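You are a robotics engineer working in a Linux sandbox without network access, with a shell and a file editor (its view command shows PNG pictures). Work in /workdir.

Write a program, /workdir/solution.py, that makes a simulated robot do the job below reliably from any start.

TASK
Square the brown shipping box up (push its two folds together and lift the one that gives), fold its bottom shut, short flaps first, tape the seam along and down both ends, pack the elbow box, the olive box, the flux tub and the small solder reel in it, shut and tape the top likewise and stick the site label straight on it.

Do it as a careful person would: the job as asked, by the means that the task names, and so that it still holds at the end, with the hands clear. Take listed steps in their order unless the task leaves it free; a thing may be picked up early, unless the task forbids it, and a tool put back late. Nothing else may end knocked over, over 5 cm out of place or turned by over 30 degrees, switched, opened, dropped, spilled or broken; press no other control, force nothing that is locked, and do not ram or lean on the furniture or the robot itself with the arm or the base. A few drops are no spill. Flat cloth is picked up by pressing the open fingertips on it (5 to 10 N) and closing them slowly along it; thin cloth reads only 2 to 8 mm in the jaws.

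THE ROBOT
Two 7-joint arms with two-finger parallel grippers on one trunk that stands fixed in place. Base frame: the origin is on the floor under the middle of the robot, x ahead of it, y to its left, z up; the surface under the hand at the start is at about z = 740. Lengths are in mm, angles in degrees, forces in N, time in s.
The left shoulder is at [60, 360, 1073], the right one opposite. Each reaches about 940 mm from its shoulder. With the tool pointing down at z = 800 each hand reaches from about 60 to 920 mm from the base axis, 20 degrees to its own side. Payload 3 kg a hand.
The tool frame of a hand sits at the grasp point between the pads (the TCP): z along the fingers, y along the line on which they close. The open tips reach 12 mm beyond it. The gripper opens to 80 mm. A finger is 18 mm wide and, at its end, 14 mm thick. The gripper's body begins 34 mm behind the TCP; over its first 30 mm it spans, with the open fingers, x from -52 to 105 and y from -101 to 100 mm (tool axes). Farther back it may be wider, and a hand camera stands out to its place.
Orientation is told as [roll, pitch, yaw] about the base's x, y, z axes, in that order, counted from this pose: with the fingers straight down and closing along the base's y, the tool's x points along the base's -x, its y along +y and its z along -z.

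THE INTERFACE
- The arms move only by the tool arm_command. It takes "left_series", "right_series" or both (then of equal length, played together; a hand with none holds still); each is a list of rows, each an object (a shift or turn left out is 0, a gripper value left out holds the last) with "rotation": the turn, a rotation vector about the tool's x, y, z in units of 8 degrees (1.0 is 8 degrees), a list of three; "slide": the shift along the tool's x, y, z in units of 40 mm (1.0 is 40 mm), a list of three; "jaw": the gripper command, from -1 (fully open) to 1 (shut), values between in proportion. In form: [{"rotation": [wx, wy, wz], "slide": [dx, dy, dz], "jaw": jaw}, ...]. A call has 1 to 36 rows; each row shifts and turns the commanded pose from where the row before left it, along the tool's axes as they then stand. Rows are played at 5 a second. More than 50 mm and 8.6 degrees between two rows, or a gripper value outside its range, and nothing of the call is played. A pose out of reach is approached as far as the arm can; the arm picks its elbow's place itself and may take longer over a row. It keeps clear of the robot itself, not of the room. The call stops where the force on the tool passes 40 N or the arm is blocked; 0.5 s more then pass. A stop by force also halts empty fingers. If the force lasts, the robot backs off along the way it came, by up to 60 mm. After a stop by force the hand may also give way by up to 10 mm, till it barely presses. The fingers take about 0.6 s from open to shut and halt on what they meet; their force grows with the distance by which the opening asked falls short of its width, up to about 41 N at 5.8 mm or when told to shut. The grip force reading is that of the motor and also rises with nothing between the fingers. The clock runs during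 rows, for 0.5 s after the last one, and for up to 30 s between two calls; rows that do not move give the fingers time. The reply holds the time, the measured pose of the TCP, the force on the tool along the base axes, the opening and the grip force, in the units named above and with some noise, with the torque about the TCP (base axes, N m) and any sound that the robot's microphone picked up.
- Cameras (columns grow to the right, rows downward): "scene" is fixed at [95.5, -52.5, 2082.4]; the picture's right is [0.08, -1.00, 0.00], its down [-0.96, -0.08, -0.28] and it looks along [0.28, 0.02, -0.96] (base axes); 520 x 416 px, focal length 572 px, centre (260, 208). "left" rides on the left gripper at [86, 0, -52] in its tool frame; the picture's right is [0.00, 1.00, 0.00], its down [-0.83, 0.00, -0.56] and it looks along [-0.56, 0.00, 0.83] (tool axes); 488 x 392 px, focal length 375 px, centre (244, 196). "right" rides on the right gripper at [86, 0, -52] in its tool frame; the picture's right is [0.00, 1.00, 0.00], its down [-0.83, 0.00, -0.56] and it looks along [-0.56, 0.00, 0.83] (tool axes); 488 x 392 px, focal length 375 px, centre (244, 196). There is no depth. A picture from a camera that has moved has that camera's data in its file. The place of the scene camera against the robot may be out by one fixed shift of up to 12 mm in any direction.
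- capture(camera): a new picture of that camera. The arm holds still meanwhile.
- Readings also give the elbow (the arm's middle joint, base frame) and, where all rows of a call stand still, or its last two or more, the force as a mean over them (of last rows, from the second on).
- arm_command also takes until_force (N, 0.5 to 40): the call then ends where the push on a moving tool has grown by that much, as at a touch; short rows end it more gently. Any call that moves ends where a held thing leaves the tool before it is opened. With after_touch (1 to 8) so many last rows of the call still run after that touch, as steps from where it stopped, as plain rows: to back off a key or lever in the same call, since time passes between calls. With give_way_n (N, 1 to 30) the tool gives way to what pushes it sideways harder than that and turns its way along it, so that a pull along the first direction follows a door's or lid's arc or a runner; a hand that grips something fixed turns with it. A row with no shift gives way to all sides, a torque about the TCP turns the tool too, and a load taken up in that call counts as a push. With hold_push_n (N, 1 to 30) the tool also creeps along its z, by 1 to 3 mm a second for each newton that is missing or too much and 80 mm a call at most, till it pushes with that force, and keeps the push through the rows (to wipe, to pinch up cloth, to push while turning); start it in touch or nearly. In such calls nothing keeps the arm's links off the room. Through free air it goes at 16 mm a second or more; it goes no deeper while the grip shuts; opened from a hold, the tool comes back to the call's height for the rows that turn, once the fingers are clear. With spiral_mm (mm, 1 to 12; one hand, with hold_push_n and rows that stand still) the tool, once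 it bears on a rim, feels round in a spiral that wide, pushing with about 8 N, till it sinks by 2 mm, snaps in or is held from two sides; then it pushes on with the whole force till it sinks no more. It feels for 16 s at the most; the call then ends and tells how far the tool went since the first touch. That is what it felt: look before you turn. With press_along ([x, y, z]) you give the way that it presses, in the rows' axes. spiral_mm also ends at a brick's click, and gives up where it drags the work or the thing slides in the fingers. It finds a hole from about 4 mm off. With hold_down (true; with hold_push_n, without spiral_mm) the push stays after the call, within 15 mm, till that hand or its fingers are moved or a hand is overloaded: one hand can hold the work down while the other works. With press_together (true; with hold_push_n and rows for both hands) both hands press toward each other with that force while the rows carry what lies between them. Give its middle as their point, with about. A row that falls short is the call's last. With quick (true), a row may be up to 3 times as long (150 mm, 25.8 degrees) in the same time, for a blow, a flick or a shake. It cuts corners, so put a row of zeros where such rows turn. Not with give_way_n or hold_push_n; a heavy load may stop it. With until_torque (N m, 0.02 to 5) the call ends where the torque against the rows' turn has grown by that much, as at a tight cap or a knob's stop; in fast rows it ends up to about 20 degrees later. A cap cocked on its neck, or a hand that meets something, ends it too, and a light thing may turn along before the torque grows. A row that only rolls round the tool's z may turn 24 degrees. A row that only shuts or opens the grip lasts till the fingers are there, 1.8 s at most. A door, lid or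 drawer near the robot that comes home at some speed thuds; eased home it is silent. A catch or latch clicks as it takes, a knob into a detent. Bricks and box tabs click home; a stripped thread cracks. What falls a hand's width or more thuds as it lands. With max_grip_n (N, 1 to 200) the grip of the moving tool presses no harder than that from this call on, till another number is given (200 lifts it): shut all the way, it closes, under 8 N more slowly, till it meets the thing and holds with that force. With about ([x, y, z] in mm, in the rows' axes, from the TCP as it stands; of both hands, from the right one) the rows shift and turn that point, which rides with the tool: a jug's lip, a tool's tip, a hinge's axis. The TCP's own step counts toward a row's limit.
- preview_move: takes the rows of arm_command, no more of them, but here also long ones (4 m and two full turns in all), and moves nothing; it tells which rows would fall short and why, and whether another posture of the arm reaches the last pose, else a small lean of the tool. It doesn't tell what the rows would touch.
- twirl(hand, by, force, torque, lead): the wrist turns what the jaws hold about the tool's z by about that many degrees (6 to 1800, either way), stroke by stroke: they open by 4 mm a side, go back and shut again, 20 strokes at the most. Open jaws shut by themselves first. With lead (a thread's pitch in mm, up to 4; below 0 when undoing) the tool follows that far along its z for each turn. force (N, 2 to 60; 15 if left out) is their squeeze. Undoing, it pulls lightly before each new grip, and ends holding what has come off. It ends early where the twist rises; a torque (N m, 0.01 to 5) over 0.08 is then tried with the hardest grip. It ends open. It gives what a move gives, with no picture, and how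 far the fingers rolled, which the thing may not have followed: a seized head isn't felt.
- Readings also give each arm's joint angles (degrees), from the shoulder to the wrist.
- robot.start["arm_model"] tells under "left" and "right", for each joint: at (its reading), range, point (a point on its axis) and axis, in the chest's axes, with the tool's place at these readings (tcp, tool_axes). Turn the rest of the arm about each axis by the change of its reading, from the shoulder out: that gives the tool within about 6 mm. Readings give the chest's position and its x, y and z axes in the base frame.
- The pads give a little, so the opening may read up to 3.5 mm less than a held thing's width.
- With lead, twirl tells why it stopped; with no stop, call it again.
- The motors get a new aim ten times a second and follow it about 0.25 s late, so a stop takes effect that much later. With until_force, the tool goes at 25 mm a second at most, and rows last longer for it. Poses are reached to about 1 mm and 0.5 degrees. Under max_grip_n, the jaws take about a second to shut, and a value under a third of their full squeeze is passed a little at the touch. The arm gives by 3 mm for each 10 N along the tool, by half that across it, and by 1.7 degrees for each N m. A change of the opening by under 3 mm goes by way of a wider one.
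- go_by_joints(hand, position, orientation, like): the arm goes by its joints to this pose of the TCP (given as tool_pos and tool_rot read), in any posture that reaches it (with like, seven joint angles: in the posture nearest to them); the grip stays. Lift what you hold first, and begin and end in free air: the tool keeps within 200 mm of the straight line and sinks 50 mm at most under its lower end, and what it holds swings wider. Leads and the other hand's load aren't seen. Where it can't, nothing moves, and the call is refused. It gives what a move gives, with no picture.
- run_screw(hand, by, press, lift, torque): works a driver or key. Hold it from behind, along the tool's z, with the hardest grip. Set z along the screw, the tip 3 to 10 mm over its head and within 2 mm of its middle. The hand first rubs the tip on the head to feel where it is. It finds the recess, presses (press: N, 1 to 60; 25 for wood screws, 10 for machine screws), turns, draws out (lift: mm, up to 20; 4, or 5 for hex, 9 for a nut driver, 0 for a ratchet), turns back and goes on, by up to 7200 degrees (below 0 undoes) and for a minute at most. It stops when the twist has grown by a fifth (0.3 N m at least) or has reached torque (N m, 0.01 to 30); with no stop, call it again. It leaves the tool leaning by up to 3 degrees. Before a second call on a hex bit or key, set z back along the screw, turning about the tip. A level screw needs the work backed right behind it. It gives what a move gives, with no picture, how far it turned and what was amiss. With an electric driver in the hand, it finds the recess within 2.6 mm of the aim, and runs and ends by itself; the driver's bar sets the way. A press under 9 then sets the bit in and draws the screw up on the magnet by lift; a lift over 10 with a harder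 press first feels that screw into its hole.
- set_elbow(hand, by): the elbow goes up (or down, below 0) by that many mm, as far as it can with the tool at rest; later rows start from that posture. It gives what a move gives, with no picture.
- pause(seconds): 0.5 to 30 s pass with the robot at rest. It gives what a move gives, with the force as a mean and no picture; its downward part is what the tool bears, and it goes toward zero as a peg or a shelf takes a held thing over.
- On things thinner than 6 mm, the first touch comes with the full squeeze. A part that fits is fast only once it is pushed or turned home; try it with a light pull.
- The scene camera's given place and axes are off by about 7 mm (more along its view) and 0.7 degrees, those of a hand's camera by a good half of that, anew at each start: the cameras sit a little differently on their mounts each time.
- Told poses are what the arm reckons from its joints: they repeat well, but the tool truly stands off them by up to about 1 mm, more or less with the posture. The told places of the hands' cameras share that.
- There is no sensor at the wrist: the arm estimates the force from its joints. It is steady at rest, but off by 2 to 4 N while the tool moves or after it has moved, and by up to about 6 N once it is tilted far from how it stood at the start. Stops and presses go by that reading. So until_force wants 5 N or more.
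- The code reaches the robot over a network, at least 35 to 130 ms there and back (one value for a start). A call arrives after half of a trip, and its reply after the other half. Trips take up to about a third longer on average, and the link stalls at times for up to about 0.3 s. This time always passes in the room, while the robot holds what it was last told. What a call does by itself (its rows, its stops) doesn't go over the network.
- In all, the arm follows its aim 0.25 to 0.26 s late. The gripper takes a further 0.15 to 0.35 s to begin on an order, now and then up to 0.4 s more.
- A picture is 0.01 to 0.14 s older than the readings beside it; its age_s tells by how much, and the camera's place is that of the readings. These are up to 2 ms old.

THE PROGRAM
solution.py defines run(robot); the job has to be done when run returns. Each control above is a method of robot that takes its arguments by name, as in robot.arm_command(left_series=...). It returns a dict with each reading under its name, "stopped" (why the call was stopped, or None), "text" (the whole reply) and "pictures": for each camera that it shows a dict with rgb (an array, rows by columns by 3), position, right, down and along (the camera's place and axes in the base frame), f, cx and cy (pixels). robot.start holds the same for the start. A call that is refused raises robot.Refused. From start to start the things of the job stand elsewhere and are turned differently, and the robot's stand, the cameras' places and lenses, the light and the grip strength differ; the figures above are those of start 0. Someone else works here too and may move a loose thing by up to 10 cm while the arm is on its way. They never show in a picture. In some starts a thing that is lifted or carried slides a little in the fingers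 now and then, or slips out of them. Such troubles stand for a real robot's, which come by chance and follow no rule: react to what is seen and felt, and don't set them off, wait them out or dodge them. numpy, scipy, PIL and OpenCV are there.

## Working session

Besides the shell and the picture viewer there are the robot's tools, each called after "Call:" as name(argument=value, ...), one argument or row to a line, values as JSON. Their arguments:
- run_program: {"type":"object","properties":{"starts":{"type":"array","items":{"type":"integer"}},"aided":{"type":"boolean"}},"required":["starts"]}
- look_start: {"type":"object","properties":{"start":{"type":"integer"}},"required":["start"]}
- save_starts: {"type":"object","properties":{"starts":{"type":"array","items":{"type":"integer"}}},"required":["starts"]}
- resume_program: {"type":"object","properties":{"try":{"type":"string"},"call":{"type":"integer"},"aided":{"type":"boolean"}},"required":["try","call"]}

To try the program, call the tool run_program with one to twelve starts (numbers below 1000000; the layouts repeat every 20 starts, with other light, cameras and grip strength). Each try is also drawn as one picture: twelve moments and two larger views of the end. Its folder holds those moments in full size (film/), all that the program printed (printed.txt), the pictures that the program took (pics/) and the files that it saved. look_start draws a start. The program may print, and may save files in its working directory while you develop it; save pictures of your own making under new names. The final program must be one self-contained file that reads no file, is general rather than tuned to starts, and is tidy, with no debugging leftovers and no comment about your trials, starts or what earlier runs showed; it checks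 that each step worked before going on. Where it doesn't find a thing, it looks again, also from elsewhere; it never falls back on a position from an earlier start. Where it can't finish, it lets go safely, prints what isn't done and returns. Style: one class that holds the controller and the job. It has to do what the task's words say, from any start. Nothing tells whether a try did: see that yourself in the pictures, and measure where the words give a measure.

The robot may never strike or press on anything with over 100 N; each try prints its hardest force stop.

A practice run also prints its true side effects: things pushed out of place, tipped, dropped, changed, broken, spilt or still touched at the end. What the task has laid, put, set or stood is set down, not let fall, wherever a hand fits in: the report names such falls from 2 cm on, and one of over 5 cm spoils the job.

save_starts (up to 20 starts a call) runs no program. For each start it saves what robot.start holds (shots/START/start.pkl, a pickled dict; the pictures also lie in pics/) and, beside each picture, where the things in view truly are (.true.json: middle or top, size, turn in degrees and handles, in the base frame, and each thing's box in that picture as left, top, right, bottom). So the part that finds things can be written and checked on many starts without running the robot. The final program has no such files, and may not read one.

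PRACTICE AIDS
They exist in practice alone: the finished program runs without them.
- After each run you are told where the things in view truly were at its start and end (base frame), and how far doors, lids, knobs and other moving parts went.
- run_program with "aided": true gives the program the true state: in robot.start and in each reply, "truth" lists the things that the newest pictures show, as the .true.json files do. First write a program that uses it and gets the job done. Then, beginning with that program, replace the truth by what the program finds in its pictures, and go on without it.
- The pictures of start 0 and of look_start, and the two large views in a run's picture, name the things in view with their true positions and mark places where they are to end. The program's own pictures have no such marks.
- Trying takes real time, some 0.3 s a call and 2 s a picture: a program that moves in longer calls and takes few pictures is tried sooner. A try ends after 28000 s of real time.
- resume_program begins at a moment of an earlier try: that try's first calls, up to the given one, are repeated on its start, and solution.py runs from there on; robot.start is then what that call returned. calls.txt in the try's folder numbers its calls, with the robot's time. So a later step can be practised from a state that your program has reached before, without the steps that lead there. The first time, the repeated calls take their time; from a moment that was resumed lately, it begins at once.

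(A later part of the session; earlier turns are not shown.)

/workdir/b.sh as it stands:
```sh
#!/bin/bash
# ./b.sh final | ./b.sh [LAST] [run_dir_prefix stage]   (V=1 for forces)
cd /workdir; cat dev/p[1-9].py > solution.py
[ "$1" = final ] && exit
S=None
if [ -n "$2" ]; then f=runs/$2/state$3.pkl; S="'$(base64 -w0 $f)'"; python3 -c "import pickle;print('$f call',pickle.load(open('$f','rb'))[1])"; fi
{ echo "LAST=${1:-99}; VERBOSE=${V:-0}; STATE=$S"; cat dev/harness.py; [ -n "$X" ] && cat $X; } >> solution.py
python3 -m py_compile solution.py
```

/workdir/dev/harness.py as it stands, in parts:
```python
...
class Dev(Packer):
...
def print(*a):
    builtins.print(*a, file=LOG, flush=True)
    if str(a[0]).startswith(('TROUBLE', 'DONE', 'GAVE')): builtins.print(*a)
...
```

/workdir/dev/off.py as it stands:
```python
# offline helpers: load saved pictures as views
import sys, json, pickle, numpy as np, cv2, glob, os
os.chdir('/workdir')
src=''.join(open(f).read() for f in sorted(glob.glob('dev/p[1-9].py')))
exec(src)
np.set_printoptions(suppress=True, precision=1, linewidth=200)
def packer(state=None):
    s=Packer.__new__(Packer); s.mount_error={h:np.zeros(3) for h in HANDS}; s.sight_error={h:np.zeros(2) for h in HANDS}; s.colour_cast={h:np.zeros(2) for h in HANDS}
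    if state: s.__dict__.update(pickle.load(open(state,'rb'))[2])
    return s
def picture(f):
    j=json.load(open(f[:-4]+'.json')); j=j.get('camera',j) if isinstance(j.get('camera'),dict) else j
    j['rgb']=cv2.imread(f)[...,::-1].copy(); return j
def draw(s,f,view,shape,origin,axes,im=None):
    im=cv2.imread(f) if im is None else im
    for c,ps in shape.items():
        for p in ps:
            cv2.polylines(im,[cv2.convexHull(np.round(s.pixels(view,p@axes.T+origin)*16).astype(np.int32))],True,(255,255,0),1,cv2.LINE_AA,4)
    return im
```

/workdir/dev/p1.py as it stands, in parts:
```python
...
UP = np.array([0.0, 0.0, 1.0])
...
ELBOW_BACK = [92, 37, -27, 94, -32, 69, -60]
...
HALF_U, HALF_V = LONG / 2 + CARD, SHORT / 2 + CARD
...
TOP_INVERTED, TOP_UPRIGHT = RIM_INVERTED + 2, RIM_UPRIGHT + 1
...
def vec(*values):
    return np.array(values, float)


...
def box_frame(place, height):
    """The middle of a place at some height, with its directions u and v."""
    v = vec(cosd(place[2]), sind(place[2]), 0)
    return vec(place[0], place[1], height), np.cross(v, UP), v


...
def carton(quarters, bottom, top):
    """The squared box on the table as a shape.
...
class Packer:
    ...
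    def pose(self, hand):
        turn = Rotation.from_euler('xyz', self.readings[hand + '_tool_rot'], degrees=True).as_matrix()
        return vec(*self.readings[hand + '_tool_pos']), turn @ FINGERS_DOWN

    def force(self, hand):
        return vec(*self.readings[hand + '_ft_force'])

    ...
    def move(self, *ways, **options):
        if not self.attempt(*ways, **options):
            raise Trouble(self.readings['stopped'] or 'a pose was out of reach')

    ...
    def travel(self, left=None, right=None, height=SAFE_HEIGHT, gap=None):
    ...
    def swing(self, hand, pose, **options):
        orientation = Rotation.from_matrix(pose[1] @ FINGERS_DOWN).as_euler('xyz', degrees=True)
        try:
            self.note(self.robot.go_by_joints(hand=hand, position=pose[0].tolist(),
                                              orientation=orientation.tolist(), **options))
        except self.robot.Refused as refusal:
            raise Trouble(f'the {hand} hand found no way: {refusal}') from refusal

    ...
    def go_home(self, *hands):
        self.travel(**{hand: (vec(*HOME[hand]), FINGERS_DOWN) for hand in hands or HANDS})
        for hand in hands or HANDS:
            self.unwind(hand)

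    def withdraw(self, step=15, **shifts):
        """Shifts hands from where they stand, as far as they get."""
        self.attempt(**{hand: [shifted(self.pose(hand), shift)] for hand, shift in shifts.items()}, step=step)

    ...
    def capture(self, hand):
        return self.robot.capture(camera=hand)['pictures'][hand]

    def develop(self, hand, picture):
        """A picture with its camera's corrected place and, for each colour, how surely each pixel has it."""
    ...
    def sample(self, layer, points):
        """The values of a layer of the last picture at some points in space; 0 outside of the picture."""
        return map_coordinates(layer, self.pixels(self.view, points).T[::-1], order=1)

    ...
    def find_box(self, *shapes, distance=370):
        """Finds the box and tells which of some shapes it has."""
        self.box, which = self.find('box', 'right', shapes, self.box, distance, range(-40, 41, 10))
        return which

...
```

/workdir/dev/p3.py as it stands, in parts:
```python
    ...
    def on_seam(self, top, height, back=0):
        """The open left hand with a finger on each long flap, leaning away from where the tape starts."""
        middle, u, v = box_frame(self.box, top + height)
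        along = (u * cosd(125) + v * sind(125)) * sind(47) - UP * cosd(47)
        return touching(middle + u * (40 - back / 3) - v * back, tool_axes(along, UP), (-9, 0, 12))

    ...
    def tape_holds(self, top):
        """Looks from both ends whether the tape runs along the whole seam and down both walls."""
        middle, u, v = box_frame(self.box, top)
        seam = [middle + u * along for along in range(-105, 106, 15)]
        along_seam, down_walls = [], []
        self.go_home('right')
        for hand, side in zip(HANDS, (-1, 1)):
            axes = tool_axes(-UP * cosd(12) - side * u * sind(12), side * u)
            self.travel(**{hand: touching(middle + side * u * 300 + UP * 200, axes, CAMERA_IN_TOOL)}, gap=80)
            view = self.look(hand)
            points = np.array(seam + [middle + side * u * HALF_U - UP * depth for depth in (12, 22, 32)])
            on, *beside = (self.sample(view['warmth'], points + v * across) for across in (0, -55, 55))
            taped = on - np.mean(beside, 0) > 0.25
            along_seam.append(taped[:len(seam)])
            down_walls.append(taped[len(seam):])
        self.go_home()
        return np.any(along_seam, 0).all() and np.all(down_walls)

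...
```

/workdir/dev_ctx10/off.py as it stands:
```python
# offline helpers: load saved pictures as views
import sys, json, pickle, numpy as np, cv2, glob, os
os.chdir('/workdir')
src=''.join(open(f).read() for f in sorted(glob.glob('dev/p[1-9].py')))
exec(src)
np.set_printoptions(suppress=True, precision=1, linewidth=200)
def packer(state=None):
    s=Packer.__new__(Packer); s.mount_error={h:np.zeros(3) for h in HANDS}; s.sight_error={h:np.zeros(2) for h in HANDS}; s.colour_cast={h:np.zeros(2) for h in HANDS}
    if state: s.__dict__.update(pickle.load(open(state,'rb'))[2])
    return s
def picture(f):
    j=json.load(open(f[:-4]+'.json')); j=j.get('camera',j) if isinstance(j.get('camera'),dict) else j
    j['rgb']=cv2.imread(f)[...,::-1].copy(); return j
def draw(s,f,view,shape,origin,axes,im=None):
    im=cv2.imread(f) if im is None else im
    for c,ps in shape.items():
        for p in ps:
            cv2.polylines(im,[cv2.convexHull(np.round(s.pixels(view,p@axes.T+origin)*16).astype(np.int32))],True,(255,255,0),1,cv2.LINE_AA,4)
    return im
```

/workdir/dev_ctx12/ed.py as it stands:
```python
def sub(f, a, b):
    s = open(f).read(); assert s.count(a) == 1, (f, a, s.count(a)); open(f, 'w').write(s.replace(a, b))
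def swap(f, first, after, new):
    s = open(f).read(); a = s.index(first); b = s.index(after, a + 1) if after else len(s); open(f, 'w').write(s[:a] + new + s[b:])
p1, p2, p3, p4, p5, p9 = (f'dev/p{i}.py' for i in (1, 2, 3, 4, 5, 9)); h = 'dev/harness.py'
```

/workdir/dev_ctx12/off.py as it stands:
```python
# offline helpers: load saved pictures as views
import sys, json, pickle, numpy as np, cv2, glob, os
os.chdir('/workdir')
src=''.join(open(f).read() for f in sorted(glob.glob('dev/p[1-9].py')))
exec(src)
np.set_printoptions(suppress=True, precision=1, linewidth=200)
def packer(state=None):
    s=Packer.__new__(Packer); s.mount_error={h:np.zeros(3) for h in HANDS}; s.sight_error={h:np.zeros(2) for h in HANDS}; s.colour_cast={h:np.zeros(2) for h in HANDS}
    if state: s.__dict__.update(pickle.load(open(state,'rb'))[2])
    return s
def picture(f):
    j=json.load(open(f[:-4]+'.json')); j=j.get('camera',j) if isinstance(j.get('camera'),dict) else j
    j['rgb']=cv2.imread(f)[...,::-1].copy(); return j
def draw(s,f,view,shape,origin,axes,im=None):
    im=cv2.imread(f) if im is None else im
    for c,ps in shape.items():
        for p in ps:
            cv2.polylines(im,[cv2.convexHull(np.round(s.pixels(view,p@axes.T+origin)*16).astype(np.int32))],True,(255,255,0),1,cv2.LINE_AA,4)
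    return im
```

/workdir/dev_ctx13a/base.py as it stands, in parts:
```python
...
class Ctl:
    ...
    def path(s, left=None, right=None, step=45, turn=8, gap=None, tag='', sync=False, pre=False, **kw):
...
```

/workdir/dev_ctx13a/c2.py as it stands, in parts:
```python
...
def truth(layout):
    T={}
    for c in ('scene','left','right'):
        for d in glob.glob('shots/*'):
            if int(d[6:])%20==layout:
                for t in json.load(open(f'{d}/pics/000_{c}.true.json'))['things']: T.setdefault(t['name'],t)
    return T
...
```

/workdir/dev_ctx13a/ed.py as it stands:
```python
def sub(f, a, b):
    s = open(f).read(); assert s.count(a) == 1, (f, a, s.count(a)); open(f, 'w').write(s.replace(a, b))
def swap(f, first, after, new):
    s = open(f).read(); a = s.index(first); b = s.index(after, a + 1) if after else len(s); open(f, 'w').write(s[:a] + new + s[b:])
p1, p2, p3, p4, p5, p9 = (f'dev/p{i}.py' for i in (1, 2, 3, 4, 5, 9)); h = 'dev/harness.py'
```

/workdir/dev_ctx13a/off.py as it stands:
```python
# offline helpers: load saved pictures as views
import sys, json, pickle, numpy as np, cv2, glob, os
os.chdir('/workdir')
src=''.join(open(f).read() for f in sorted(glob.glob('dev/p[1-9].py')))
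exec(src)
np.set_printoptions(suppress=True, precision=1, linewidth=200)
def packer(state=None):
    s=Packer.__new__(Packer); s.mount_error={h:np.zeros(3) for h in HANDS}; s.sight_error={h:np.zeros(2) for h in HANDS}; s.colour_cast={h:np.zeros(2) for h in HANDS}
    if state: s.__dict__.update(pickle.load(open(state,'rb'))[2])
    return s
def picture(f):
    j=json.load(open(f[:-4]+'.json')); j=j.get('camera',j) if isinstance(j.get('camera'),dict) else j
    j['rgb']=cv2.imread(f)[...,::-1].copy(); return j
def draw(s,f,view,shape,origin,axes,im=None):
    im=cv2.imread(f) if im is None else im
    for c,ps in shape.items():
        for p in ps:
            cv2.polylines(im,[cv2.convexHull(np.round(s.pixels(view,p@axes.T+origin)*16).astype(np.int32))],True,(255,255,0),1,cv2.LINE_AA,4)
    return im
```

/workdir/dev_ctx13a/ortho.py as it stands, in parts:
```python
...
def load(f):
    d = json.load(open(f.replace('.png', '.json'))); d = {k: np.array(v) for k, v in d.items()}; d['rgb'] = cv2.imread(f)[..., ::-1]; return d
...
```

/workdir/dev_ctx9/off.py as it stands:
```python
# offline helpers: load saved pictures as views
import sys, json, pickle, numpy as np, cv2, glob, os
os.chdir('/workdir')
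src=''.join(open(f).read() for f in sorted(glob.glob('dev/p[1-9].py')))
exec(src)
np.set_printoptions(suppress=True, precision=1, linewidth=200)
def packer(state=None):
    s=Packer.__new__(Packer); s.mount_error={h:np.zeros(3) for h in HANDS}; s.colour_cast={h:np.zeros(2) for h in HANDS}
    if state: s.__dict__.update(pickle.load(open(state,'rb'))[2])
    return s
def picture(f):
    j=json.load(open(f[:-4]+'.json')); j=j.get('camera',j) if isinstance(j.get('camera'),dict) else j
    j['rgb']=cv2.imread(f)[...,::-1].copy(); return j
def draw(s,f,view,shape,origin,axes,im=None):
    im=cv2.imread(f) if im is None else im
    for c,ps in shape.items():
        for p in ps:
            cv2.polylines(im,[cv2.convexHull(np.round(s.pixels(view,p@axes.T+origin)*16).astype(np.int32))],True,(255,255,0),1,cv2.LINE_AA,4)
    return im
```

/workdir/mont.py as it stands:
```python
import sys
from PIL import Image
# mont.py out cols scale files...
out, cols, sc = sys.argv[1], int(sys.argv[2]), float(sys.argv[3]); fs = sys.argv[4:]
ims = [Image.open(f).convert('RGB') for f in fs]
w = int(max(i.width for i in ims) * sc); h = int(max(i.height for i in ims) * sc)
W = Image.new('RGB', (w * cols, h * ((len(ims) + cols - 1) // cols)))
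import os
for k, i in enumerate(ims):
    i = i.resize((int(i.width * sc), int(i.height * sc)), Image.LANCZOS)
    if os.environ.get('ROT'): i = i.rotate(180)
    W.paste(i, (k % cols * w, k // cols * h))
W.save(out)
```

```bash
cd /workdir && d=runs/125_start174/pics; python3 mont.py v/a.png 3 1.3 $d/297_left.png $d/299_right.png $d/359_right.png $d/362_left.png $d/364_right.png $d/526_right.png; sed -n '/\[148 sight_seam/,/\[176/p' runs/125_start174/log.txt | cut -c1-150; sed -n '/\[253 sight_seam/,/\[279/p' runs/125_start174/log.txt | grep -E "rip|wall" | cut -c1-150
```

```text
[148 sight_seam:1699] seam [-8.5 -0.1  0. ] true None [ 481.7 -157.3    0.7]
[149 start_tape:1246] roller [-146.1  -45.     3. ] [-146.6  -44.4   -0.3] 21.9 [-2.   0.3 -3.9] [ 2.1 -0.8 16.7] 
[150 start_tape:1251] roller [-128.1  -45.     3. ] [-133.9  -45.4   -0.5] 21.9 [-0.7  5.2 -5.9] [ 1.8 -1.7 15.6] 
[151 bear_on_wall:1718]    wall (-45.0, 6) [-141.2  -44.9] pry 0.6 [-1.3  5.  -9.2] 
[152 bear_on_wall:1718]    wall (-45.0, 6) [-138.   -45.1] pry 0.8 [-2.3  3.7 -5.3] 
[153 bear_on_wall:1718]    wall (-45.0, 6) [-137.9  -46.2] pry 1.9 [-2.7  5.6 -6.6] 
[154 bear_on_wall:1718]    wall (-45.0, 6) [-137.4  -44.8] pry 3.1 [-1.4  7.1 -5.4] rip
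[155 bear_on_wall:1718]    wall (-28, 5) [-137.4  -28.9] pry 4.2 [-0.3  4.6 -7.8] rip
[156 bear_on_wall:1718]    wall (-6, 4) [-136.5   -5. ] pry 5.0 [ 0.   4.3 -7. ] rip
[157 start_tape:1262] roller [-132.1   30. ] [-131.3   30.9   -0.7] 21.9 [-0.3  1.3 -7.3] [ 1.6 -2.2 15.8] 
[158 start_tape:1264] roller [-106.1   24. ] [-106.6   25.    -1.1] 21.9 [-2.   0.6 -6.3] [ 0.9  0.6 17.3] 
[159 start_tape:1266] roller [-106.1   21. ] [-107.4   22.    -1.4] 21.9 [-2.4  1.1 -3.4] [ 1.3  0.9 17.4] 
[160 start_tape:1266] roller [-106.1   18. ] [-106.9   19.1   -1.8] 21.9 [-1.7  0.1 -3.5] [ 1.5  0.7 17.4] 
[161 start_tape:1266] roller [-106.1   15. ] [-106.3   16.7   -1.5] 21.9 [-0.6  1.7 -2.6] [ 1.3  0.8 17.2] 
[162 start_tape:1266] roller [-106.1   12. ] [-106.5   16.5   -1.8] 21.9 [-1.4  3.1  5.1] [ 2.4  0.6 16.8] rip
[164 tape_seam:1275] roller [ 60.   7. -15.] [55.4 13.2 -0.4] 21.9 [-0.5  4.1  4.5] [ 1.9 -0.9  1.2] rip, rip, rip, rip
[165 tape_seam:1277] roller [114.9   6.  -18. ] [108.5  12.7  -0.4] 21.9 [1.1 3.5 4.2] [ 1.6 -0.8 -1.1] rip, rip
[168 end_tape:1282] roller [142.1  11.  -18. ] [143.6  12.   -1.3] 21.9 [-0.8  1.6 -5.2] [-1.4  2.3 12.9] 
[169 end_tape:1283] roller [146.1   2.  -82. ] [144.8   0.3   0.5] 22.6 [-2.   3.8 -3.6] [-0.7  1.3 11.7] rip
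[170 bear_on_wall:1718]    wall (-12, 2) [147.4 -10.6] pry 1.9 [-2.2  3.8 -4.9] 
[171 bear_on_wall:1718]    wall (-28, 3) [144.8 -28.7] pry 1.9 [-4.   1.3 -6.3] rip
[172 bear_on_wall:1718]    wall (-47.0, 2) [142.6 -47.5] pry 2.2 [-2.7  1.2 -3.8] rip
[173 end_tape:1288] roller [134.6 -45.  -41. ] [131.4 -44.8   0.2] 23.5 [-3.3  0.1 -5.4] [-1.  0. 13.] 
[174 end_tape:1289] heard: snap
[174 end_tape:1289] roller [207.6 -45.  -37. ] [205.7 -44.9   0.5] 23.5 [-1.1  0.5 -4.8] [ 0.1  0.8 11.2] snap
[175 run_tape:1310] roller [256.1  20.  -20. ] [255.1  20.    0.3] 23.4 [-1.2 -0.1 -5.6] [-0.9  1.5 12.3] 
[179 put_gun_back:1145] STOP stopped in row 5 (right hand): the held thing left the tool; the commanded pose is now the measured one [ 448.6  299.2 11
TROUBLE [179] what was held slipped out of the fingers tape_bottom:1740 tape_bottom:1386 tape:1380 put_gun_back:1145
[182 swing:1687] swing left [ 49. -36. -33. 135. -19.  77.  27.] [  4. -30.   4. 136.   2.  73.   7.]
[184 swing:1687] swing right [ 13. -30. -27. 133. -14.  74.  -7.] [ -8. -26. -10. 133.  -5.  73. -15.]
[186] found box [ 488.5 -158.3    0.5] 1
[206] found tape gun [ 437.9 -476.   309.4] 2
[206 wrapper:1744] >> lay_gun_flat 900
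[217] found tape gun [ 475.5 -521.4  288.2] 0
[217 wrapper:1744] >> carry_gun [ 479.1 -522.8  -17.8] -65 0
[225] found tape gun [ 482.4 -522.9  342.4] 0
[227] found box [ 488.6 -157.5   -0.1] 1
[227 wrapper:1744] >> restore_box 929.0
[229 swing:1687] swing right [-98. -59.  55. 130.  44.  93. -60.] [ -8. -26. -10. 134.  -5.  73. -16.]
[235 swing:1687] swing right [ -8. -26. -10. 133.  -5.  73. -16.] [  42.  -49.  -60.  146.  -44.   70. -151.]
[237 still_there:1704] still match 0.77 gain 0.06 [ 2.4 -1.8 -0.3]
[240 tip_gun_up:996] F [-0.8  0.4 -0.7] [-1.2  1.2 -5.8] 80.0 22.1
[243 take_gun:1105] STOP stopped in row 10 (right hand): touch [ 450.6  300.5 1149.6] [ 546.6 -561.5 1018.1]
[245 sight_gun:1697] gun reach 265.5 [-27.5  32.5 262.1] grip 29.8
[248 swing:1687] swing left [ 40.  27.  38. 100. -59.  88. -49.] [ 94.  24. -26. 103. -37.  73. -60.]
[250 run_tape:1299] roller [-161.1   40. ] [-161.3   39.8   -1. ] 21.9 [-0.2  1.6 -5.4] [ 1.5 -2.7 -0.9] 
[253 sight_gun:1697] gun reach None [-26.9  32.5 262.3] grip 29.8
[253 sight_seam:1699] seam [0. 0. 0.] true None [ 488.6 -157.5   -0.1]
[254 start_tape:1246] roller [-146.1  -45.     3. ] [-147.1  -45.3    0.5] 21.9 [-3.2  2.4 -4.7] [ 0.4  0.9 16.1] 
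[255 start_tape:1251] roller [-128.1  -45.     3. ] [-133.9  -45.     0. ] 21.9 [-0.5  3.8 -6.1] [ 0.6 -0.2 15.5] 
[256 bear_on_wall:1718]    wall (-45.0, 6) [-141.3  -46.3] pry 0.6 [-1.6  6.  -7. ] 
[257 bear_on_wall:1718]    wall (-45.0, 6) [-139.3  -44.4] pry 1.4 [-1.4  7.5 -5. ] 
[258 bear_on_wall:1718]    wall (-45.0, 6) [-137.9  -45.9] pry 2.2 [-2.5  6.9 -3.6] rip
[259 bear_on_wall:1718]    wall (-28, 5) [-136.7  -28.7] pry 3.1 [-0.6  7.5 -6.8] rip
[260 bear_on_wall:1718]    wall (-6, 4) [-137.3   -5.7] pry 4.2 [-0.2  7.  -4.8] rip
[261 start_tape:1262] roller [-132.1   30. ] [-131.2   30.1    0.5] 21.9 [-0.2  1.1 -6.5] [ 1.6 -0.6 16.9] 
[262 start_tape:1264] roller [-106.1   24. ] [-105.3   24.9    0.8] 21.9 [ 0.6  2.4 -4.2] [ 2.8 -0.1 17.4] 
[263 start_tape:1266] roller [-106.1   21. ] [-105.7   21.4    0. ] 21.9 [-0.6  0.6 -3.3] [ 3.  -0.1 16.8] 
[264 start_tape:1266] roller [-106.1   18. ] [-105.7   17.9    0.8] 21.9 [-2.6  2.2 -5. ] [ 3.2 -0.5 16.7] 
[265 start_tape:1266] roller [-106.1   15. ] [-106.1   16.5    0.3] 21.9 [-3.6  1.  -0.8] [ 3.4 -0.2 16.4] 
[266 start_tape:1266] roller [-106.1   12. ] [-105.8   16.3    0.5] 21.9 [-1.8  0.7  3.8] [ 3.6 -0.5 16.8] rip
[268 tape_seam:1275] roller [ 60.   7. -15.] [55.6 12.7  0.9] 21.9 [-2.2  3.9  4.4] [ 1.5 -0.7  0.4] rip, rip, rip, rip
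[269 tape_seam:1277] roller [114.7   6.  -18. ] [108.3  12.5  -0.8] 21.9 [-1.4  3.5  7.1] [ 1.4 -0.5  1.2] rip, rip
[272 end_tape:1282] roller [142.1  11.  -18. ] [143.7  11.   -0.4] 21.9 [-1.4  2.4 -4.7] [-1.1 -0.8 15.5] 
[273 end_tape:1283] roller [146.1   2.  -82. ] [144.6   0.1  -1.9] 22.4 [-3.5  3.3 -5.8] [-0.8  2.4 17.1] 
[274 bear_on_wall:1718]    wall (-12, 2) [146.7  -9.4] pry 1.4 [-2.   3.2 -4.8] 
[275 bear_on_wall:1718]    wall (-28, 3) [145.1 -30.9] pry 1.9 [-3.3  2.9 -6.5] rip
[276 bear_on_wall:1718]    wall (-47.0, 2) [142.7 -46.7] pry 1.9 [-3.3  2.1 -4.1] rip
[277 end_tape:1288] roller [134.7 -45.  -41. ] [133.  -44.5  -0.2] 23.4 [-1.3  0.3 -5.7] [-1.   1.5 15. ] 
[278 end_tape:1289] heard: snap
[278 end_tape:1289] roller [207.7 -45.  -37. ] [206.  -43.8  -1.1] 23.4 [-2.1  2.3 -5. ] [-2.   1.3 15.6] snap
[279 run_tape:1310] roller [256.1  20.  -20. ] [254.6  19.4   0.3] 23.4 [-1.1  1.2 -5.7] [-1.6  1.7 15. ] 
[283 put_gun_back:1145] STOP stopped in row 8 (right hand): touch [ 449.3  299.8 1150.1] [ 541.4 -560.1 1012.4]
[289] found box [ 487.5 -157.5    0.3] 0
TROUBLE [295] the tape does not run the whole way tape_bottom:1740 tape_bottom:1386 tape:1383
[298 swing:1687] swing left [ 48. -36. -32. 136. -19.  77.  26.] [  3. -30.   4. 136.   2.  73.   6.]
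[300 swing:1687] swing right [ 11. -30. -26. 133. -13.  74.  -8.] [ -8. -27. -10. 134.  -5.  73. -15.]
[302] found box [ 488.6 -158.2    0.1] 1
[304] found tape gun [ 488.1 -521.   343.4] 0
[304 wrapper:1744] >> restore_box 929.0
[311 swing:1687] swing right [ -8. -26. -10. 133.  -5.  73. -16.] [  44.  -48.  -62.  145.  -44.   70. -152.]
[313 still_there:1704] still match 0.71 gain 0.11 [ 2.6 -3.6 -0.8]
[316 tip_gun_up:996] F [-1.1  0.   0.8] [-3.4  1.3 -5.9] 80.0 22.1
[319 take_gun:1105] STOP stopped in row 11 (right hand): touch [ 450.4  299.5 1150. ] [ 552.2 -558.5 1017.8]
[321 sight_gun:1697] gun reach 265.2 [-27.4  32.5 261.8] grip 29.6
[324 swing:1687] swing left [ 40.  27.  38. 100. -59.  88. -49.] [ 94.  24. -26. 102. -37.  73. -60.]
[326 run_tape:1299] roller [-161.1   40. ] [-162.    39.7    1.8] 21.9 [-0.4  1.5 -4.8] [ 1.9 -1.4 -1.3] 
[329 sight_gun:1697] gun reach None [-27.2  32.5 261.9] grip 30.4
[329 sight_seam:1699] seam [0. 0. 0.] true None [ 488.6 -158.2    0.1]
[330 start_tape:1246] roller [-146.1  -45.     3. ] [-145.7  -45.    -0.9] 21.9 [-1.   0.8 -5.1] [-0.9  1.3 16. ] 
[331 start_tape:1251] roller [-128.1  -45.     3. ] [-134.5  -45.7   -0.3] 21.9 [-1.   5.9 -6.9] [-0.8  1.7 15.5] 
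[332 bear_on_wall:1718]    wall (-45.0, 6) [-141.5  -45.2] pry 0.6 [-1.5  7.5 -6.8] 
[333 bear_on_wall:1718]    wall (-45.0, 6) [-137.6  -44.9] pry 0.8 [-0.7  6.1 -4.9] 
[334 bear_on_wall:1718]    wall (-45.0, 6) [-138.3  -45.9] pry 2.2 [-1.5  7.3 -5.5] rip
[335 bear_on_wall:1718]    wall (-28, 5) [-137.   -28.2] pry 3.1 [-1.8  6.  -6.1] rip
[336 bear_on_wall:1718]    wall (-6, 4) [-137.9   -7.1] pry 4.2 [-0.8  6.3 -6.8] rip
[337 start_tape:1262] roller [-132.1   30. ] [-130.3   30.3    0.3] 21.9 [-0.8  3.3 -4.8] [ 1.4 -0.4 14.7] 
[338 start_tape:1264] roller [-106.1   24. ] [-106.6   24.    -0.4] 21.9 [-0.3  0.2 -6. ] [ 1.7 -0.4 14.5] 
[339 start_tape:1266] roller [-106.1   21. ] [-106.4   20.6   -0.6] 21.9 [-0.7 -0.2 -5. ] [ 1.8 -0.6 14.6] 
[340 start_tape:1266] roller [-106.1   18. ] [-106.3   18.2    0. ] 21.9 [-1.1  1.5 -5. ] [ 1.2 -0.2 14.7] 
[341 start_tape:1266] roller [-106.1   15. ] [-106.5   16.5   -0.3] 21.9 [-2.3  2.  -2.7] [ 1.5 -0.2 14.5] 
[342 start_tape:1266] roller [-106.1   12. ] [-106.5   16.3   -0.3] 21.9 [-1.9  0.8  5. ] [ 1.3 -0.4 13.7] rip
[344 tape_seam:1275] roller [ 60.   7. -15.] [56.3 13.   0.9] 21.9 [0.1 3.5 6.2] [ 0.6 -1.6  0.3] rip, rip, rip, rip
[345 tape_seam:1277] roller [114.   6. -18.] [109.4  12.8   0.8] 21.9 [-2.7  3.8  5.6] [ 2.3 -1.7 -0.4] rip, rip
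[348 end_tape:1282] roller [142.1  11.  -18. ] [143.3  11.1  -0.2] 21.9 [-2.1  3.4 -6.4] [-0.6  0.9 12.2] 
[349 end_tape:1283] roller [146.1   2.  -82. ] [145.7   1.1   0.6] 22.2 [-1.9  3.2 -3.9] [ 0.8 -3.2 15.5] 
[350 bear_on_wall:1718]    wall (-12, 2) [146.9 -11.3] pry 0.8 [-2.1  2.1 -6.2] 
[351 bear_on_wall:1718]    wall (-28, 3) [143.7 -28.1] pry 0.8 [-2.   2.8 -3. ] 
[352 bear_on_wall:1718]    wall (-28, 3) [142.2 -32.6] pry 1.9 [-2.7  1.6 -3.9] rip
[353 bear_on_wall:1718]    wall (-47.0, 2) [141.5 -47.9] pry 2.2 [-3.3  3.5 -5.8] rip
[354 end_tape:1288] roller [133.5 -45.  -41. ] [132.9 -44.7   1. ] 23.5 [-1.5  0.8 -3.7] [-0.2  0.6 13. ] 
[355 end_tape:1289] heard: snap
[355 end_tape:1289] roller [206.5 -45.  -37. ] [206.9 -44.9  -0.2] 23.5 [-1.4  1.7 -4.7] [-0.5  0.2 14.3] snap
[356 run_tape:1310] roller [256.1  20.  -20. ] [255.   21.2   0.1] 23.4 [-1.3  0.1 -4.5] [-1.4 -0.5 14. ] 
[360 put_gun_back:1145] STOP stopped in row 8 (right hand): touch [ 449.2  300.6 1148.6] [ 547.9 -557.7 1011.8]
[366] found box [ 488.7 -157.3    0.4] 0
TROUBLE [372] the tape does not run the whole way tape_bottom:1740 tape_bottom:1386 tape:1383
[375 swing:1687] swing left [ 48. -36. -32. 136. -19.  77.  26.] [  3. -30.   4. 136.   2.  74.   7.]
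[377 swing:1687] swing right [ 10. -29. -25. 133. -12.  74.  -8.] [ -7. -26. -11. 133.  -5.  73. -15.]
[379] found box [ 488.6 -156.9    0.1] 1
[381] found tape gun [ 495.  -519.7  344.3] 0
[381 wrapper:1744] >> restore_box 929.0
[388 swing:1687] swing right [ -7. -26. -10. 133.  -5.  73. -16.] [  45.  -48.  -62.  144.  -44.   70. -153.]
[390 still_there:1704] still match 0.71 gain 0.10 [ 3.2 -3.1 -0.6]
[393 tip_gun_up:996] F [ 0.  -0.9 -1.8] [-1.   1.4 -5.8] 80.0 22.1
[396 take_gun:1105] STOP stopped in row 10 (right hand): touch [ 449.4  299.8 1148.7] [ 560.4 -556.  1018.7]
[398 sight_gun:1697] gun reach 266.1 [-27.3  32.5 262.8] grip 30.4
[401 swing:1687] swing left [ 40.  27.  38. 100. -58.  88. -48.] [ 94.  24. -26. 103. -37.  73. -59.]
[403 run_tape:1299] roller [-161.1   40. ] [-161.7   41.     0.1] 21.9 [ 0.6  1.3 -4.2] [ 0.4 -2.7 -2. ] 
[406 sight_gun:1697] gun reach None [-27.2  32.5 262.6] grip 30.0
[406 sight_seam:1699] seam [0. 0. 0.] true None [ 488.6 -156.9    0.1]
[407 start_tape:1246] roller [-146.1  -45.     3. ] [-146.4  -45.     1.9] 21.9 [ 0.7  1.7 -4.9] [ 1.4  2.  16.4] 
[408 start_tape:1251] roller [-128.1  -45.     3. ] [-133.8  -45.2    2.4] 21.9 [-0.2  4.6 -5.9] [ 1.8  0.9 15.7] 
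[409 bear_on_wall:1718]    wall (-45.0, 6) [-140.3  -45.2] pry 0.6 [-1.9  5.7 -5.1] 
[410 bear_on_wall:1718]    wall (-45.0, 6) [-137.   -45.4] pry 0.8 [-1.8  7.1 -5.1] 
[411 bear_on_wall:1718]    wall (-45.0, 6) [-137.6  -46.3] pry 2.2 [-1.2  6.9 -6.8] rip
[412 bear_on_wall:1718]    wall (-28, 5) [-136.3  -27.8] pry 3.1 [-1.4  4.5 -8.1] 
[413 bear_on_wall:1718]    wall (-6, 4) [-137.9   -5.6] pry 4.2 [-0.9  5.8 -6.6] rip
[414 start_tape:1262] roller [-132.1   30. ] [-129.7   30.2    1.5] 21.9 [-0.6  1.8 -7.4] [ 1.7 -0.4 14.1] 
[415 start_tape:1264] roller [-106.1   24. ] [-105.1   24.4    1.4] 21.9 [ 0.   1.3 -2.7] [ 1.5  0.1 14.9] 
[416 start_tape:1266] roller [-106.1   21. ] [-105.5   21.6    1.3] 21.9 [ 0.6  1.5 -4.7] [ 1.2  0.4 15.5] 
[417 start_tape:1266] roller [-106.1   18. ] [-105.4   18.4    1.4] 21.9 [-1.6  1.2 -4.5] [ 0.9  0.2 15.4] 
[418 start_tape:1266] roller [-106.1   15. ] [-105.4   16.6    1. ] 21.9 [-2.5  0.8 -3.5] [ 1.3  0.  15.6] 
[419 start_tape:1266] roller [-106.1   12. ] [-105.9   16.3    0.8] 21.9 [-3.1  1.3  4.5] [ 1.1 -0.1 15.4] rip
[421 tape_seam:1275] roller [ 60.   7. -15.] [56.5 13.   3.1] 21.9 [-2.8  4.4  4.6] [ 1.1 -2.8  0.3] rip, rip, rip, rip
[422 tape_seam:1277] roller [113.8   6.  -18. ] [108.9  12.7   3.9] 21.9 [0.4 4.9 4.3] [-0.4 -2.1 -2. ] rip, rip
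[425 end_tape:1282] roller [142.1  11.  -18. ] [144.5  12.    2.1] 21.9 [-2.   3.6 -6. ] [-1.7  2.4 12. ] 
[426 end_tape:1283] roller [146.1   2.  -82. ] [144.2   0.3   0.3] 22.6 [-2.3  1.3 -4.1] [-1.3 -1.  14.1] rip
[427 bear_on_wall:1718]    wall (-12, 2) [151.4 -22.1] pry 4.2 [-2.9  2.9 -3.8] 
[428 bear_on_wall:1718]    wall (-28, 3) [148.5 -27.2] pry 4.2 [-3.4  0.8 -3.9] 
[429 bear_on_wall:1718]    wall (-28, 3) [146.1 -27.8] pry 4.2 [-2.8  2.3 -5.1] 
[430 bear_on_wall:1718]    wall (-28, 3) [142.9 -28.7] pry 4.4 [-3.1  0.9 -6.4] rip
[431 bear_on_wall:1718]    wall (-47.0, 2) [141.9 -50.7] pry 5.3 [-2.8  2.  -5. ] rip
[432 end_tape:1288] roller [133.9 -45.  -41. ] [132.6 -45.2  -0. ] 23.8 [-1.3  0.2 -7.2] [-0.7  0.3 10.9] 
[433 end_tape:1289] heard: snap
[433 end_tape:1289] roller [206.9 -45.  -37. ] [206.  -45.3  -0.4] 23.8 [-1.4  2.4 -4.5] [-1.5  0.5 10.7] snap
[434 run_tape:1310] roller [256.1  20.  -20. ] [254.8  20.1  -0.7] 23.7 [ 0.3  1.9 -6.4] [-1.4  0.7 10.4] 
[438 put_gun_back:1145] STOP stopped in row 7 (right hand): touch [ 450.8  300.8 1150.1] [ 555.6 -553.7 1012.5]
[444] found box [ 489.3 -157.9    0.7] 0
TROUBLE [450] the tape does not run the whole way tape_bottom:1740 tape_bottom:1386 tape:1383
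[453 swing:1687] swing left [ 48. -36. -32. 136. -19.  77.  26.] [  4. -30.   4. 136.   2.  73.   7.]
[455 swing:1687] swing right [ 11. -30. -26. 133. -13.  74.  -8.] [ -8. -27. -10. 133.  -5.  73. -16.]
GAVE UP tape its bottom
[256 bear_on_wall:1718]    wall (-45.0, 6) [-141.3  -46.3] pry 0.6 [-1.6  6.  -7. ] 
[257 bear_on_wall:1718]    wall (-45.0, 6) [-139.3  -44.4] pry 1.4 [-1.4  7.5 -5. ] 
[258 bear_on_wall:1718]    wall (-45.0, 6) [-137.9  -45.9] pry 2.2 [-2.5  6.9 -3.6] rip
[259 bear_on_wall:1718]    wall (-28, 5) [-136.7  -28.7] pry 3.1 [-0.6  7.5 -6.8] rip
[260 bear_on_wall:1718]    wall (-6, 4) [-137.3   -5.7] pry 4.2 [-0.2  7.  -4.8] rip
[266 start_tape:1266] roller [-106.1   12. ] [-105.8   16.3    0.5] 21.9 [-1.8  0.7  3.8] [ 3.6 -0.5 16.8] rip
[268 tape_seam:1275] roller [ 60.   7. -15.] [55.6 12.7  0.9] 21.9 [-2.2  3.9  4.4] [ 1.5 -0.7  0.4] rip, rip, rip, rip
[269 tape_seam:1277] roller [114.7   6.  -18. ] [108.3  12.5  -0.8] 21.9 [-1.4  3.5  7.1] [ 1.4 -0.5  1.2] rip, rip
[274 bear_on_wall:1718]    wall (-12, 2) [146.7  -9.4] pry 1.4 [-2.   3.2 -4.8] 
[275 bear_on_wall:1718]    wall (-28, 3) [145.1 -30.9] pry 1.9 [-3.3  2.9 -6.5] rip
[276 bear_on_wall:1718]    wall (-47.0, 2) [142.7 -46.7] pry 1.9 [-3.3  2.1 -4.1] rip
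```

View /workdir/v/a.png

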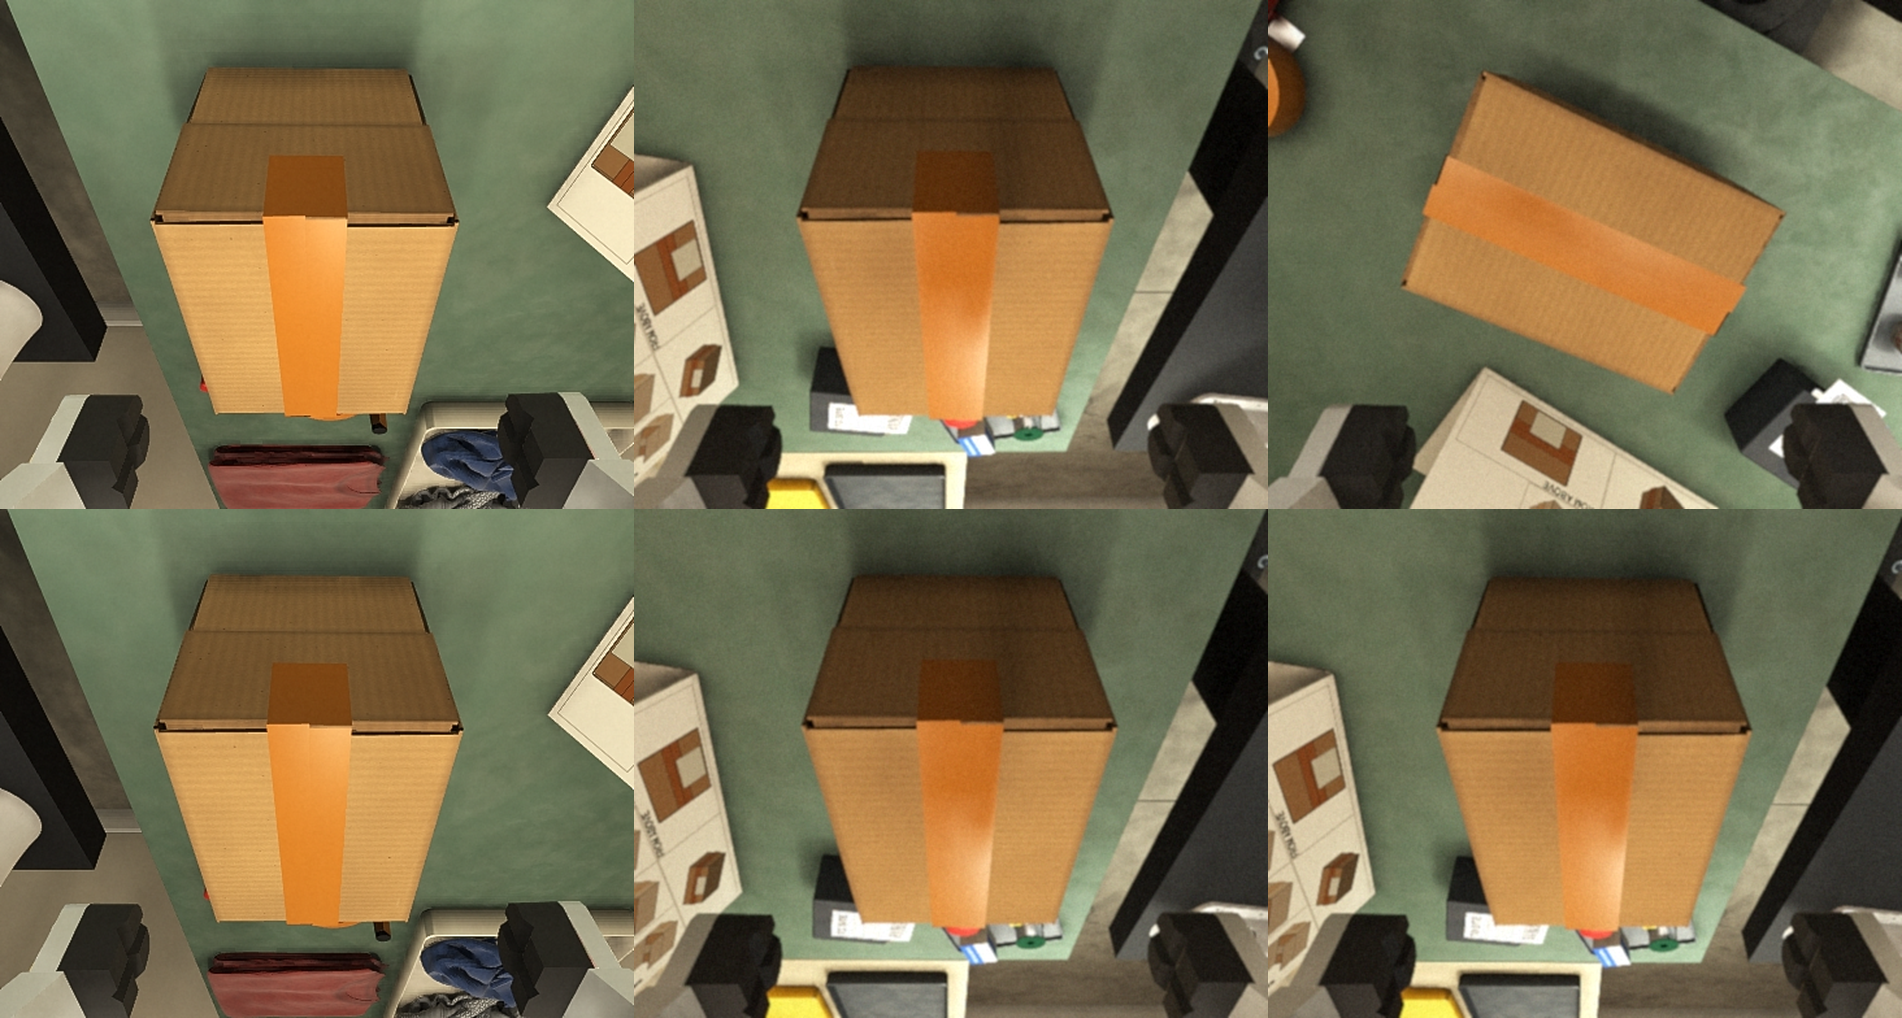

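```bash
cd /workdir && cat > /tmp/th.py <<'EOF'
exec(open('/workdir/dev/off.py').read())
import re
np.set_printoptions(precision=2)
def check(run, state, fl, fr, box, top, show=False):
    s=packer(state); s.box=vec(*box); middle,u,v=box_frame(s.box,top)
    seam=[middle+u*a for a in range(-105,106,15)]; out=[]
    for hand,side,f in (('left',-1,fl),('right',1,fr)):
        s.view=view=s.develop(hand,picture(f))
        pts=np.array(seam+[middle+side*u*HALF_U-UP*d for d in (12,22,32)])
        w=lambda a: s.sample(view['warmth'],pts+v*a)
        b=(w(-55)+w(55))/2
        out.append((w(0)-b, np.max([w(a) for a in (-14,0,14)],0)-b))
        if show: print(hand,'\n',out[-1][0],'\n',out[-1][1])
    return [(round(float(np.maximum(out[0][k][:15],out[1][k][:15]).min()),2), round(float(min(out[0][k][15:].min(),out[1][k][15:].min())),2)) for k in (0,1)]
d='runs/125_start174/'
print(check(d,'runs/123_start174/state4.pkl',d+'pics/362_left.png',d+'pics/364_right.png',(487.5,-157.5,0.3),929,True))
res=[]
for d in sorted(glob.glob('runs/10[89]_*/')+glob.glob('runs/123_*/')):
    lefts=sorted(glob.glob(d+'pics/*_left.png')); alls=sorted(glob.glob(d+'pics/*.png'))
    for f in lefts:
        p=picture(f); pos=vec(*p['position'])
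        if abs(p['along'][1]+0.70)<0.05 and pos[1]>50:
            top=929 if pos[2]>1090 else 845.5
            st=d+('state5.pkl' if top==929 else 'state14.pkl')
            if not os.path.exists(st): continue
            box=pickle.load(open(st,'rb'))[2]['box']
            fr=[g for g in alls if g>f][0]
            res.append((check(d,st,f,fr,box,top),d[5:],top))
for r in sorted(res)[:14]: print(r)
print(len(res), sorted(r[0][0][1] for r in res)[:8], sorted(r[0][1][0] for r in res)[:8])
EOF
python3 /tmp/th.py
```

```text
left 
 [0.22 0.32 0.43 0.5  0.59 0.65 0.69 0.74 0.76 0.76 0.74 0.76 0.77 0.75 0.76 0.76 0.8  0.78] 
 [0.38 0.48 0.53 0.6  0.65 0.73 0.73 0.81 0.77 0.79 0.82 0.8  0.77 0.75 0.78 0.81 0.81 0.79]
right 
 [ 0.14  0.13  0.07  0.06  0.03  0.02 -0.    0.05  0.1   0.21  0.37  0.62  0.81  0.78  0.65  0.94  0.66  0.8 ] 
 [0.29 0.26 0.25 0.2  0.21 0.23 0.18 0.26 0.26 0.36 0.53 0.66 0.81 0.78 0.71 0.94 0.82 0.8 ]
[(0.22, 0.66), (0.38, 0.79)]
([(-0.7, -0.05), (-0.32, -0.03)], '109_start112/', 845.5)
([(-0.61, -0.03), (-0.59, -0.02)], '123_start112/', 845.5)
([(0.01, 0.0), (0.02, 0.01)], '109_start162/', 845.5)
([(0.29, 0.8), (0.39, 0.83)], '123_start160/', 845.5)
([(0.31, 0.69), (0.5, 0.8)], '109_start0/', 845.5)
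([(0.31, 0.72), (0.37, 0.76)], '123_start160/', 929)
([(0.36, 0.75), (0.49, 0.78)], '123_start172/', 845.5)
([(0.37, 0.76), (0.41, 0.79)], '109_start160/', 929)
([(0.37, 0.76), (0.49, 0.8)], '123_start171/', 845.5)
([(0.38, 0.79), (0.56, 0.83)], '123_start158/', 845.5)
([(0.39, 0.66), (0.57, 0.72)], '108_start144/', 845.5)
([(0.39, 0.73), (0.48, 0.75)], '108_start148/', 929)
([(0.4, 0.78), (0.5, 0.78)], '108_start148/', 845.5)
([(0.41, 0.73), (0.53, 0.81)], '109_start159/', 845.5)
69 [-0.05, -0.03, 0.0, 0.44, 0.54, 0.55, 0.58, 0.64] [-0.59, -0.32, 0.02, 0.37, 0.39, 0.41, 0.48, 0.49]
```

```bash
cd /workdir && python3 - <<'EOF'
exec(open('dev/ed.py').read())
sub(p3, '''            on, *beside = (self.sample(view['warmth'], points + v * across) for across in (0, -55, 55))
            taped = on - np.mean(beside, 0) > 0.25
''', '''            warmth = [self.sample(view['warmth'], points + v * across) for across in (-14, 14, -55, 55)]
            taped = np.max(warmth[:2], 0) - np.mean(warmth[2:], 0) > 0.18
''')
EOF
sed -i 's/for a in (-14,0,14)/for a in (-14,14)/' /tmp/th.py; python3 /tmp/th.py | tail -16 | cut -c1-100; sed -n '/def run_tape/,/def break_off/p' dev/p3.py | head -12
```

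```text
[(0.22, 0.66), (0.38, 0.79)]
([(-0.7, -0.05), (-0.32, -0.03)], '109_start112/', 845.5)
([(-0.61, -0.03), (-0.59, -0.02)], '123_start112/', 845.5)
([(0.01, 0.0), (0.0, 0.01)], '109_start162/', 845.5)
([(0.29, 0.8), (0.39, 0.83)], '123_start160/', 845.5)
([(0.31, 0.69), (0.5, 0.8)], '109_start0/', 845.5)
([(0.31, 0.72), (0.37, 0.76)], '123_start160/', 929)
([(0.36, 0.75), (0.49, 0.78)], '123_start172/', 845.5)
([(0.37, 0.76), (0.41, 0.79)], '109_start160/', 929)
([(0.37, 0.76), (0.49, 0.79)], '123_start171/', 845.5)
([(0.38, 0.79), (0.56, 0.83)], '123_start158/', 845.5)
([(0.39, 0.66), (0.57, 0.72)], '108_start144/', 845.5)
([(0.39, 0.73), (0.48, 0.75)], '108_start148/', 929)
([(0.4, 0.78), (0.5, 0.78)], '108_start148/', 845.5)
([(0.41, 0.73), (0.53, 0.8)], '109_start159/', 845.5)
69 [-0.05, -0.03, 0.0, 0.44, 0.54, 0.55, 0.58, 0.64] [-0.59, -0.32, 0.0, 0.37, 0.39, 0.41, 0.48, 0.4
    def run_tape(self, top):
        """Rolls the tape up the left wall, along the seam and down the right wall, and cuts it there."""
        ready = self.on_roller(top, 350, 110, 0, 25)
        self.move(right=[(np.append((self.pose('right')[0][:2] + ready[0][:2]) / 2, 1230), self.aim['right'][1]), ready])
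        self.travel(left=self.on_seam(top, 70, 110), height=top + 130, gap=80)
        self.swing('left', self.on_seam(top, 70, 110), like=ELBOW_BACK)
        self.move([self.on_seam(top, 45, 110)])
        self.release = lambda: self.break_off_taping(top)
        self.roll(top, (220, 85, -20, 25), (-ROLLER_ON_WALL - 25, 85, -20, 25), (-ROLLER_ON_WALL - 25, 40))
        self.move([self.on_seam(top, 70, 60), self.on_seam(top, 70)], step=30)
        self.move([self.on_seam(top, 20), self.on_seam(top, -8)], step=10)
        self.sight_seam(top)
```

```bash
cd /workdir && cat > dev/x.py <<'EOF'
def bench(s):
    top = TOP_INVERTED
    def true():
        s.capture('scene'); t = s.truth.get('box inside', {}); return vec(*t.get('top', [0, 0, 0])[:2], t.get('yaw', 0) + 90)
    for off in (0, -4, -8, -4, 0, -8):
        s.find_box(carton(2, (88, 52), (0, 0))); s.go_home('right'); a = true(); est = s.box.copy()
        s.box = s.box + vec(off, 0, 0)
        s.travel(left=s.on_seam(top, 70, 110), height=top + 130, gap=80)
        s.swing('left', s.on_seam(top, 70, 110), like=ELBOW_BACK)
        s.move([s.on_seam(top, 70, 60), s.on_seam(top, 70)], step=30)
        s.move([s.on_seam(top, 20), s.on_seam(top, -8)], step=10)
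        b = true(); f = s.force('left')
        for height in (40, 95): s.withdraw(left=UP * (top + height - s.pose('left')[0][2]))
        _, u, v = box_frame(s.box, top); s.withdraw(left=-v * 110 - u * 40)
        s.go_home('left'); c = true()
        print('DONE off', off, 'est-true', est - a, 'shift', b - a, 'after', c - a, f)
Dev.tape_bottom = bench
EOF
X=dev/x.py ./b.sh 4 123_start168 4
```

```text
runs/123_start168/state4.pkl call 83
```

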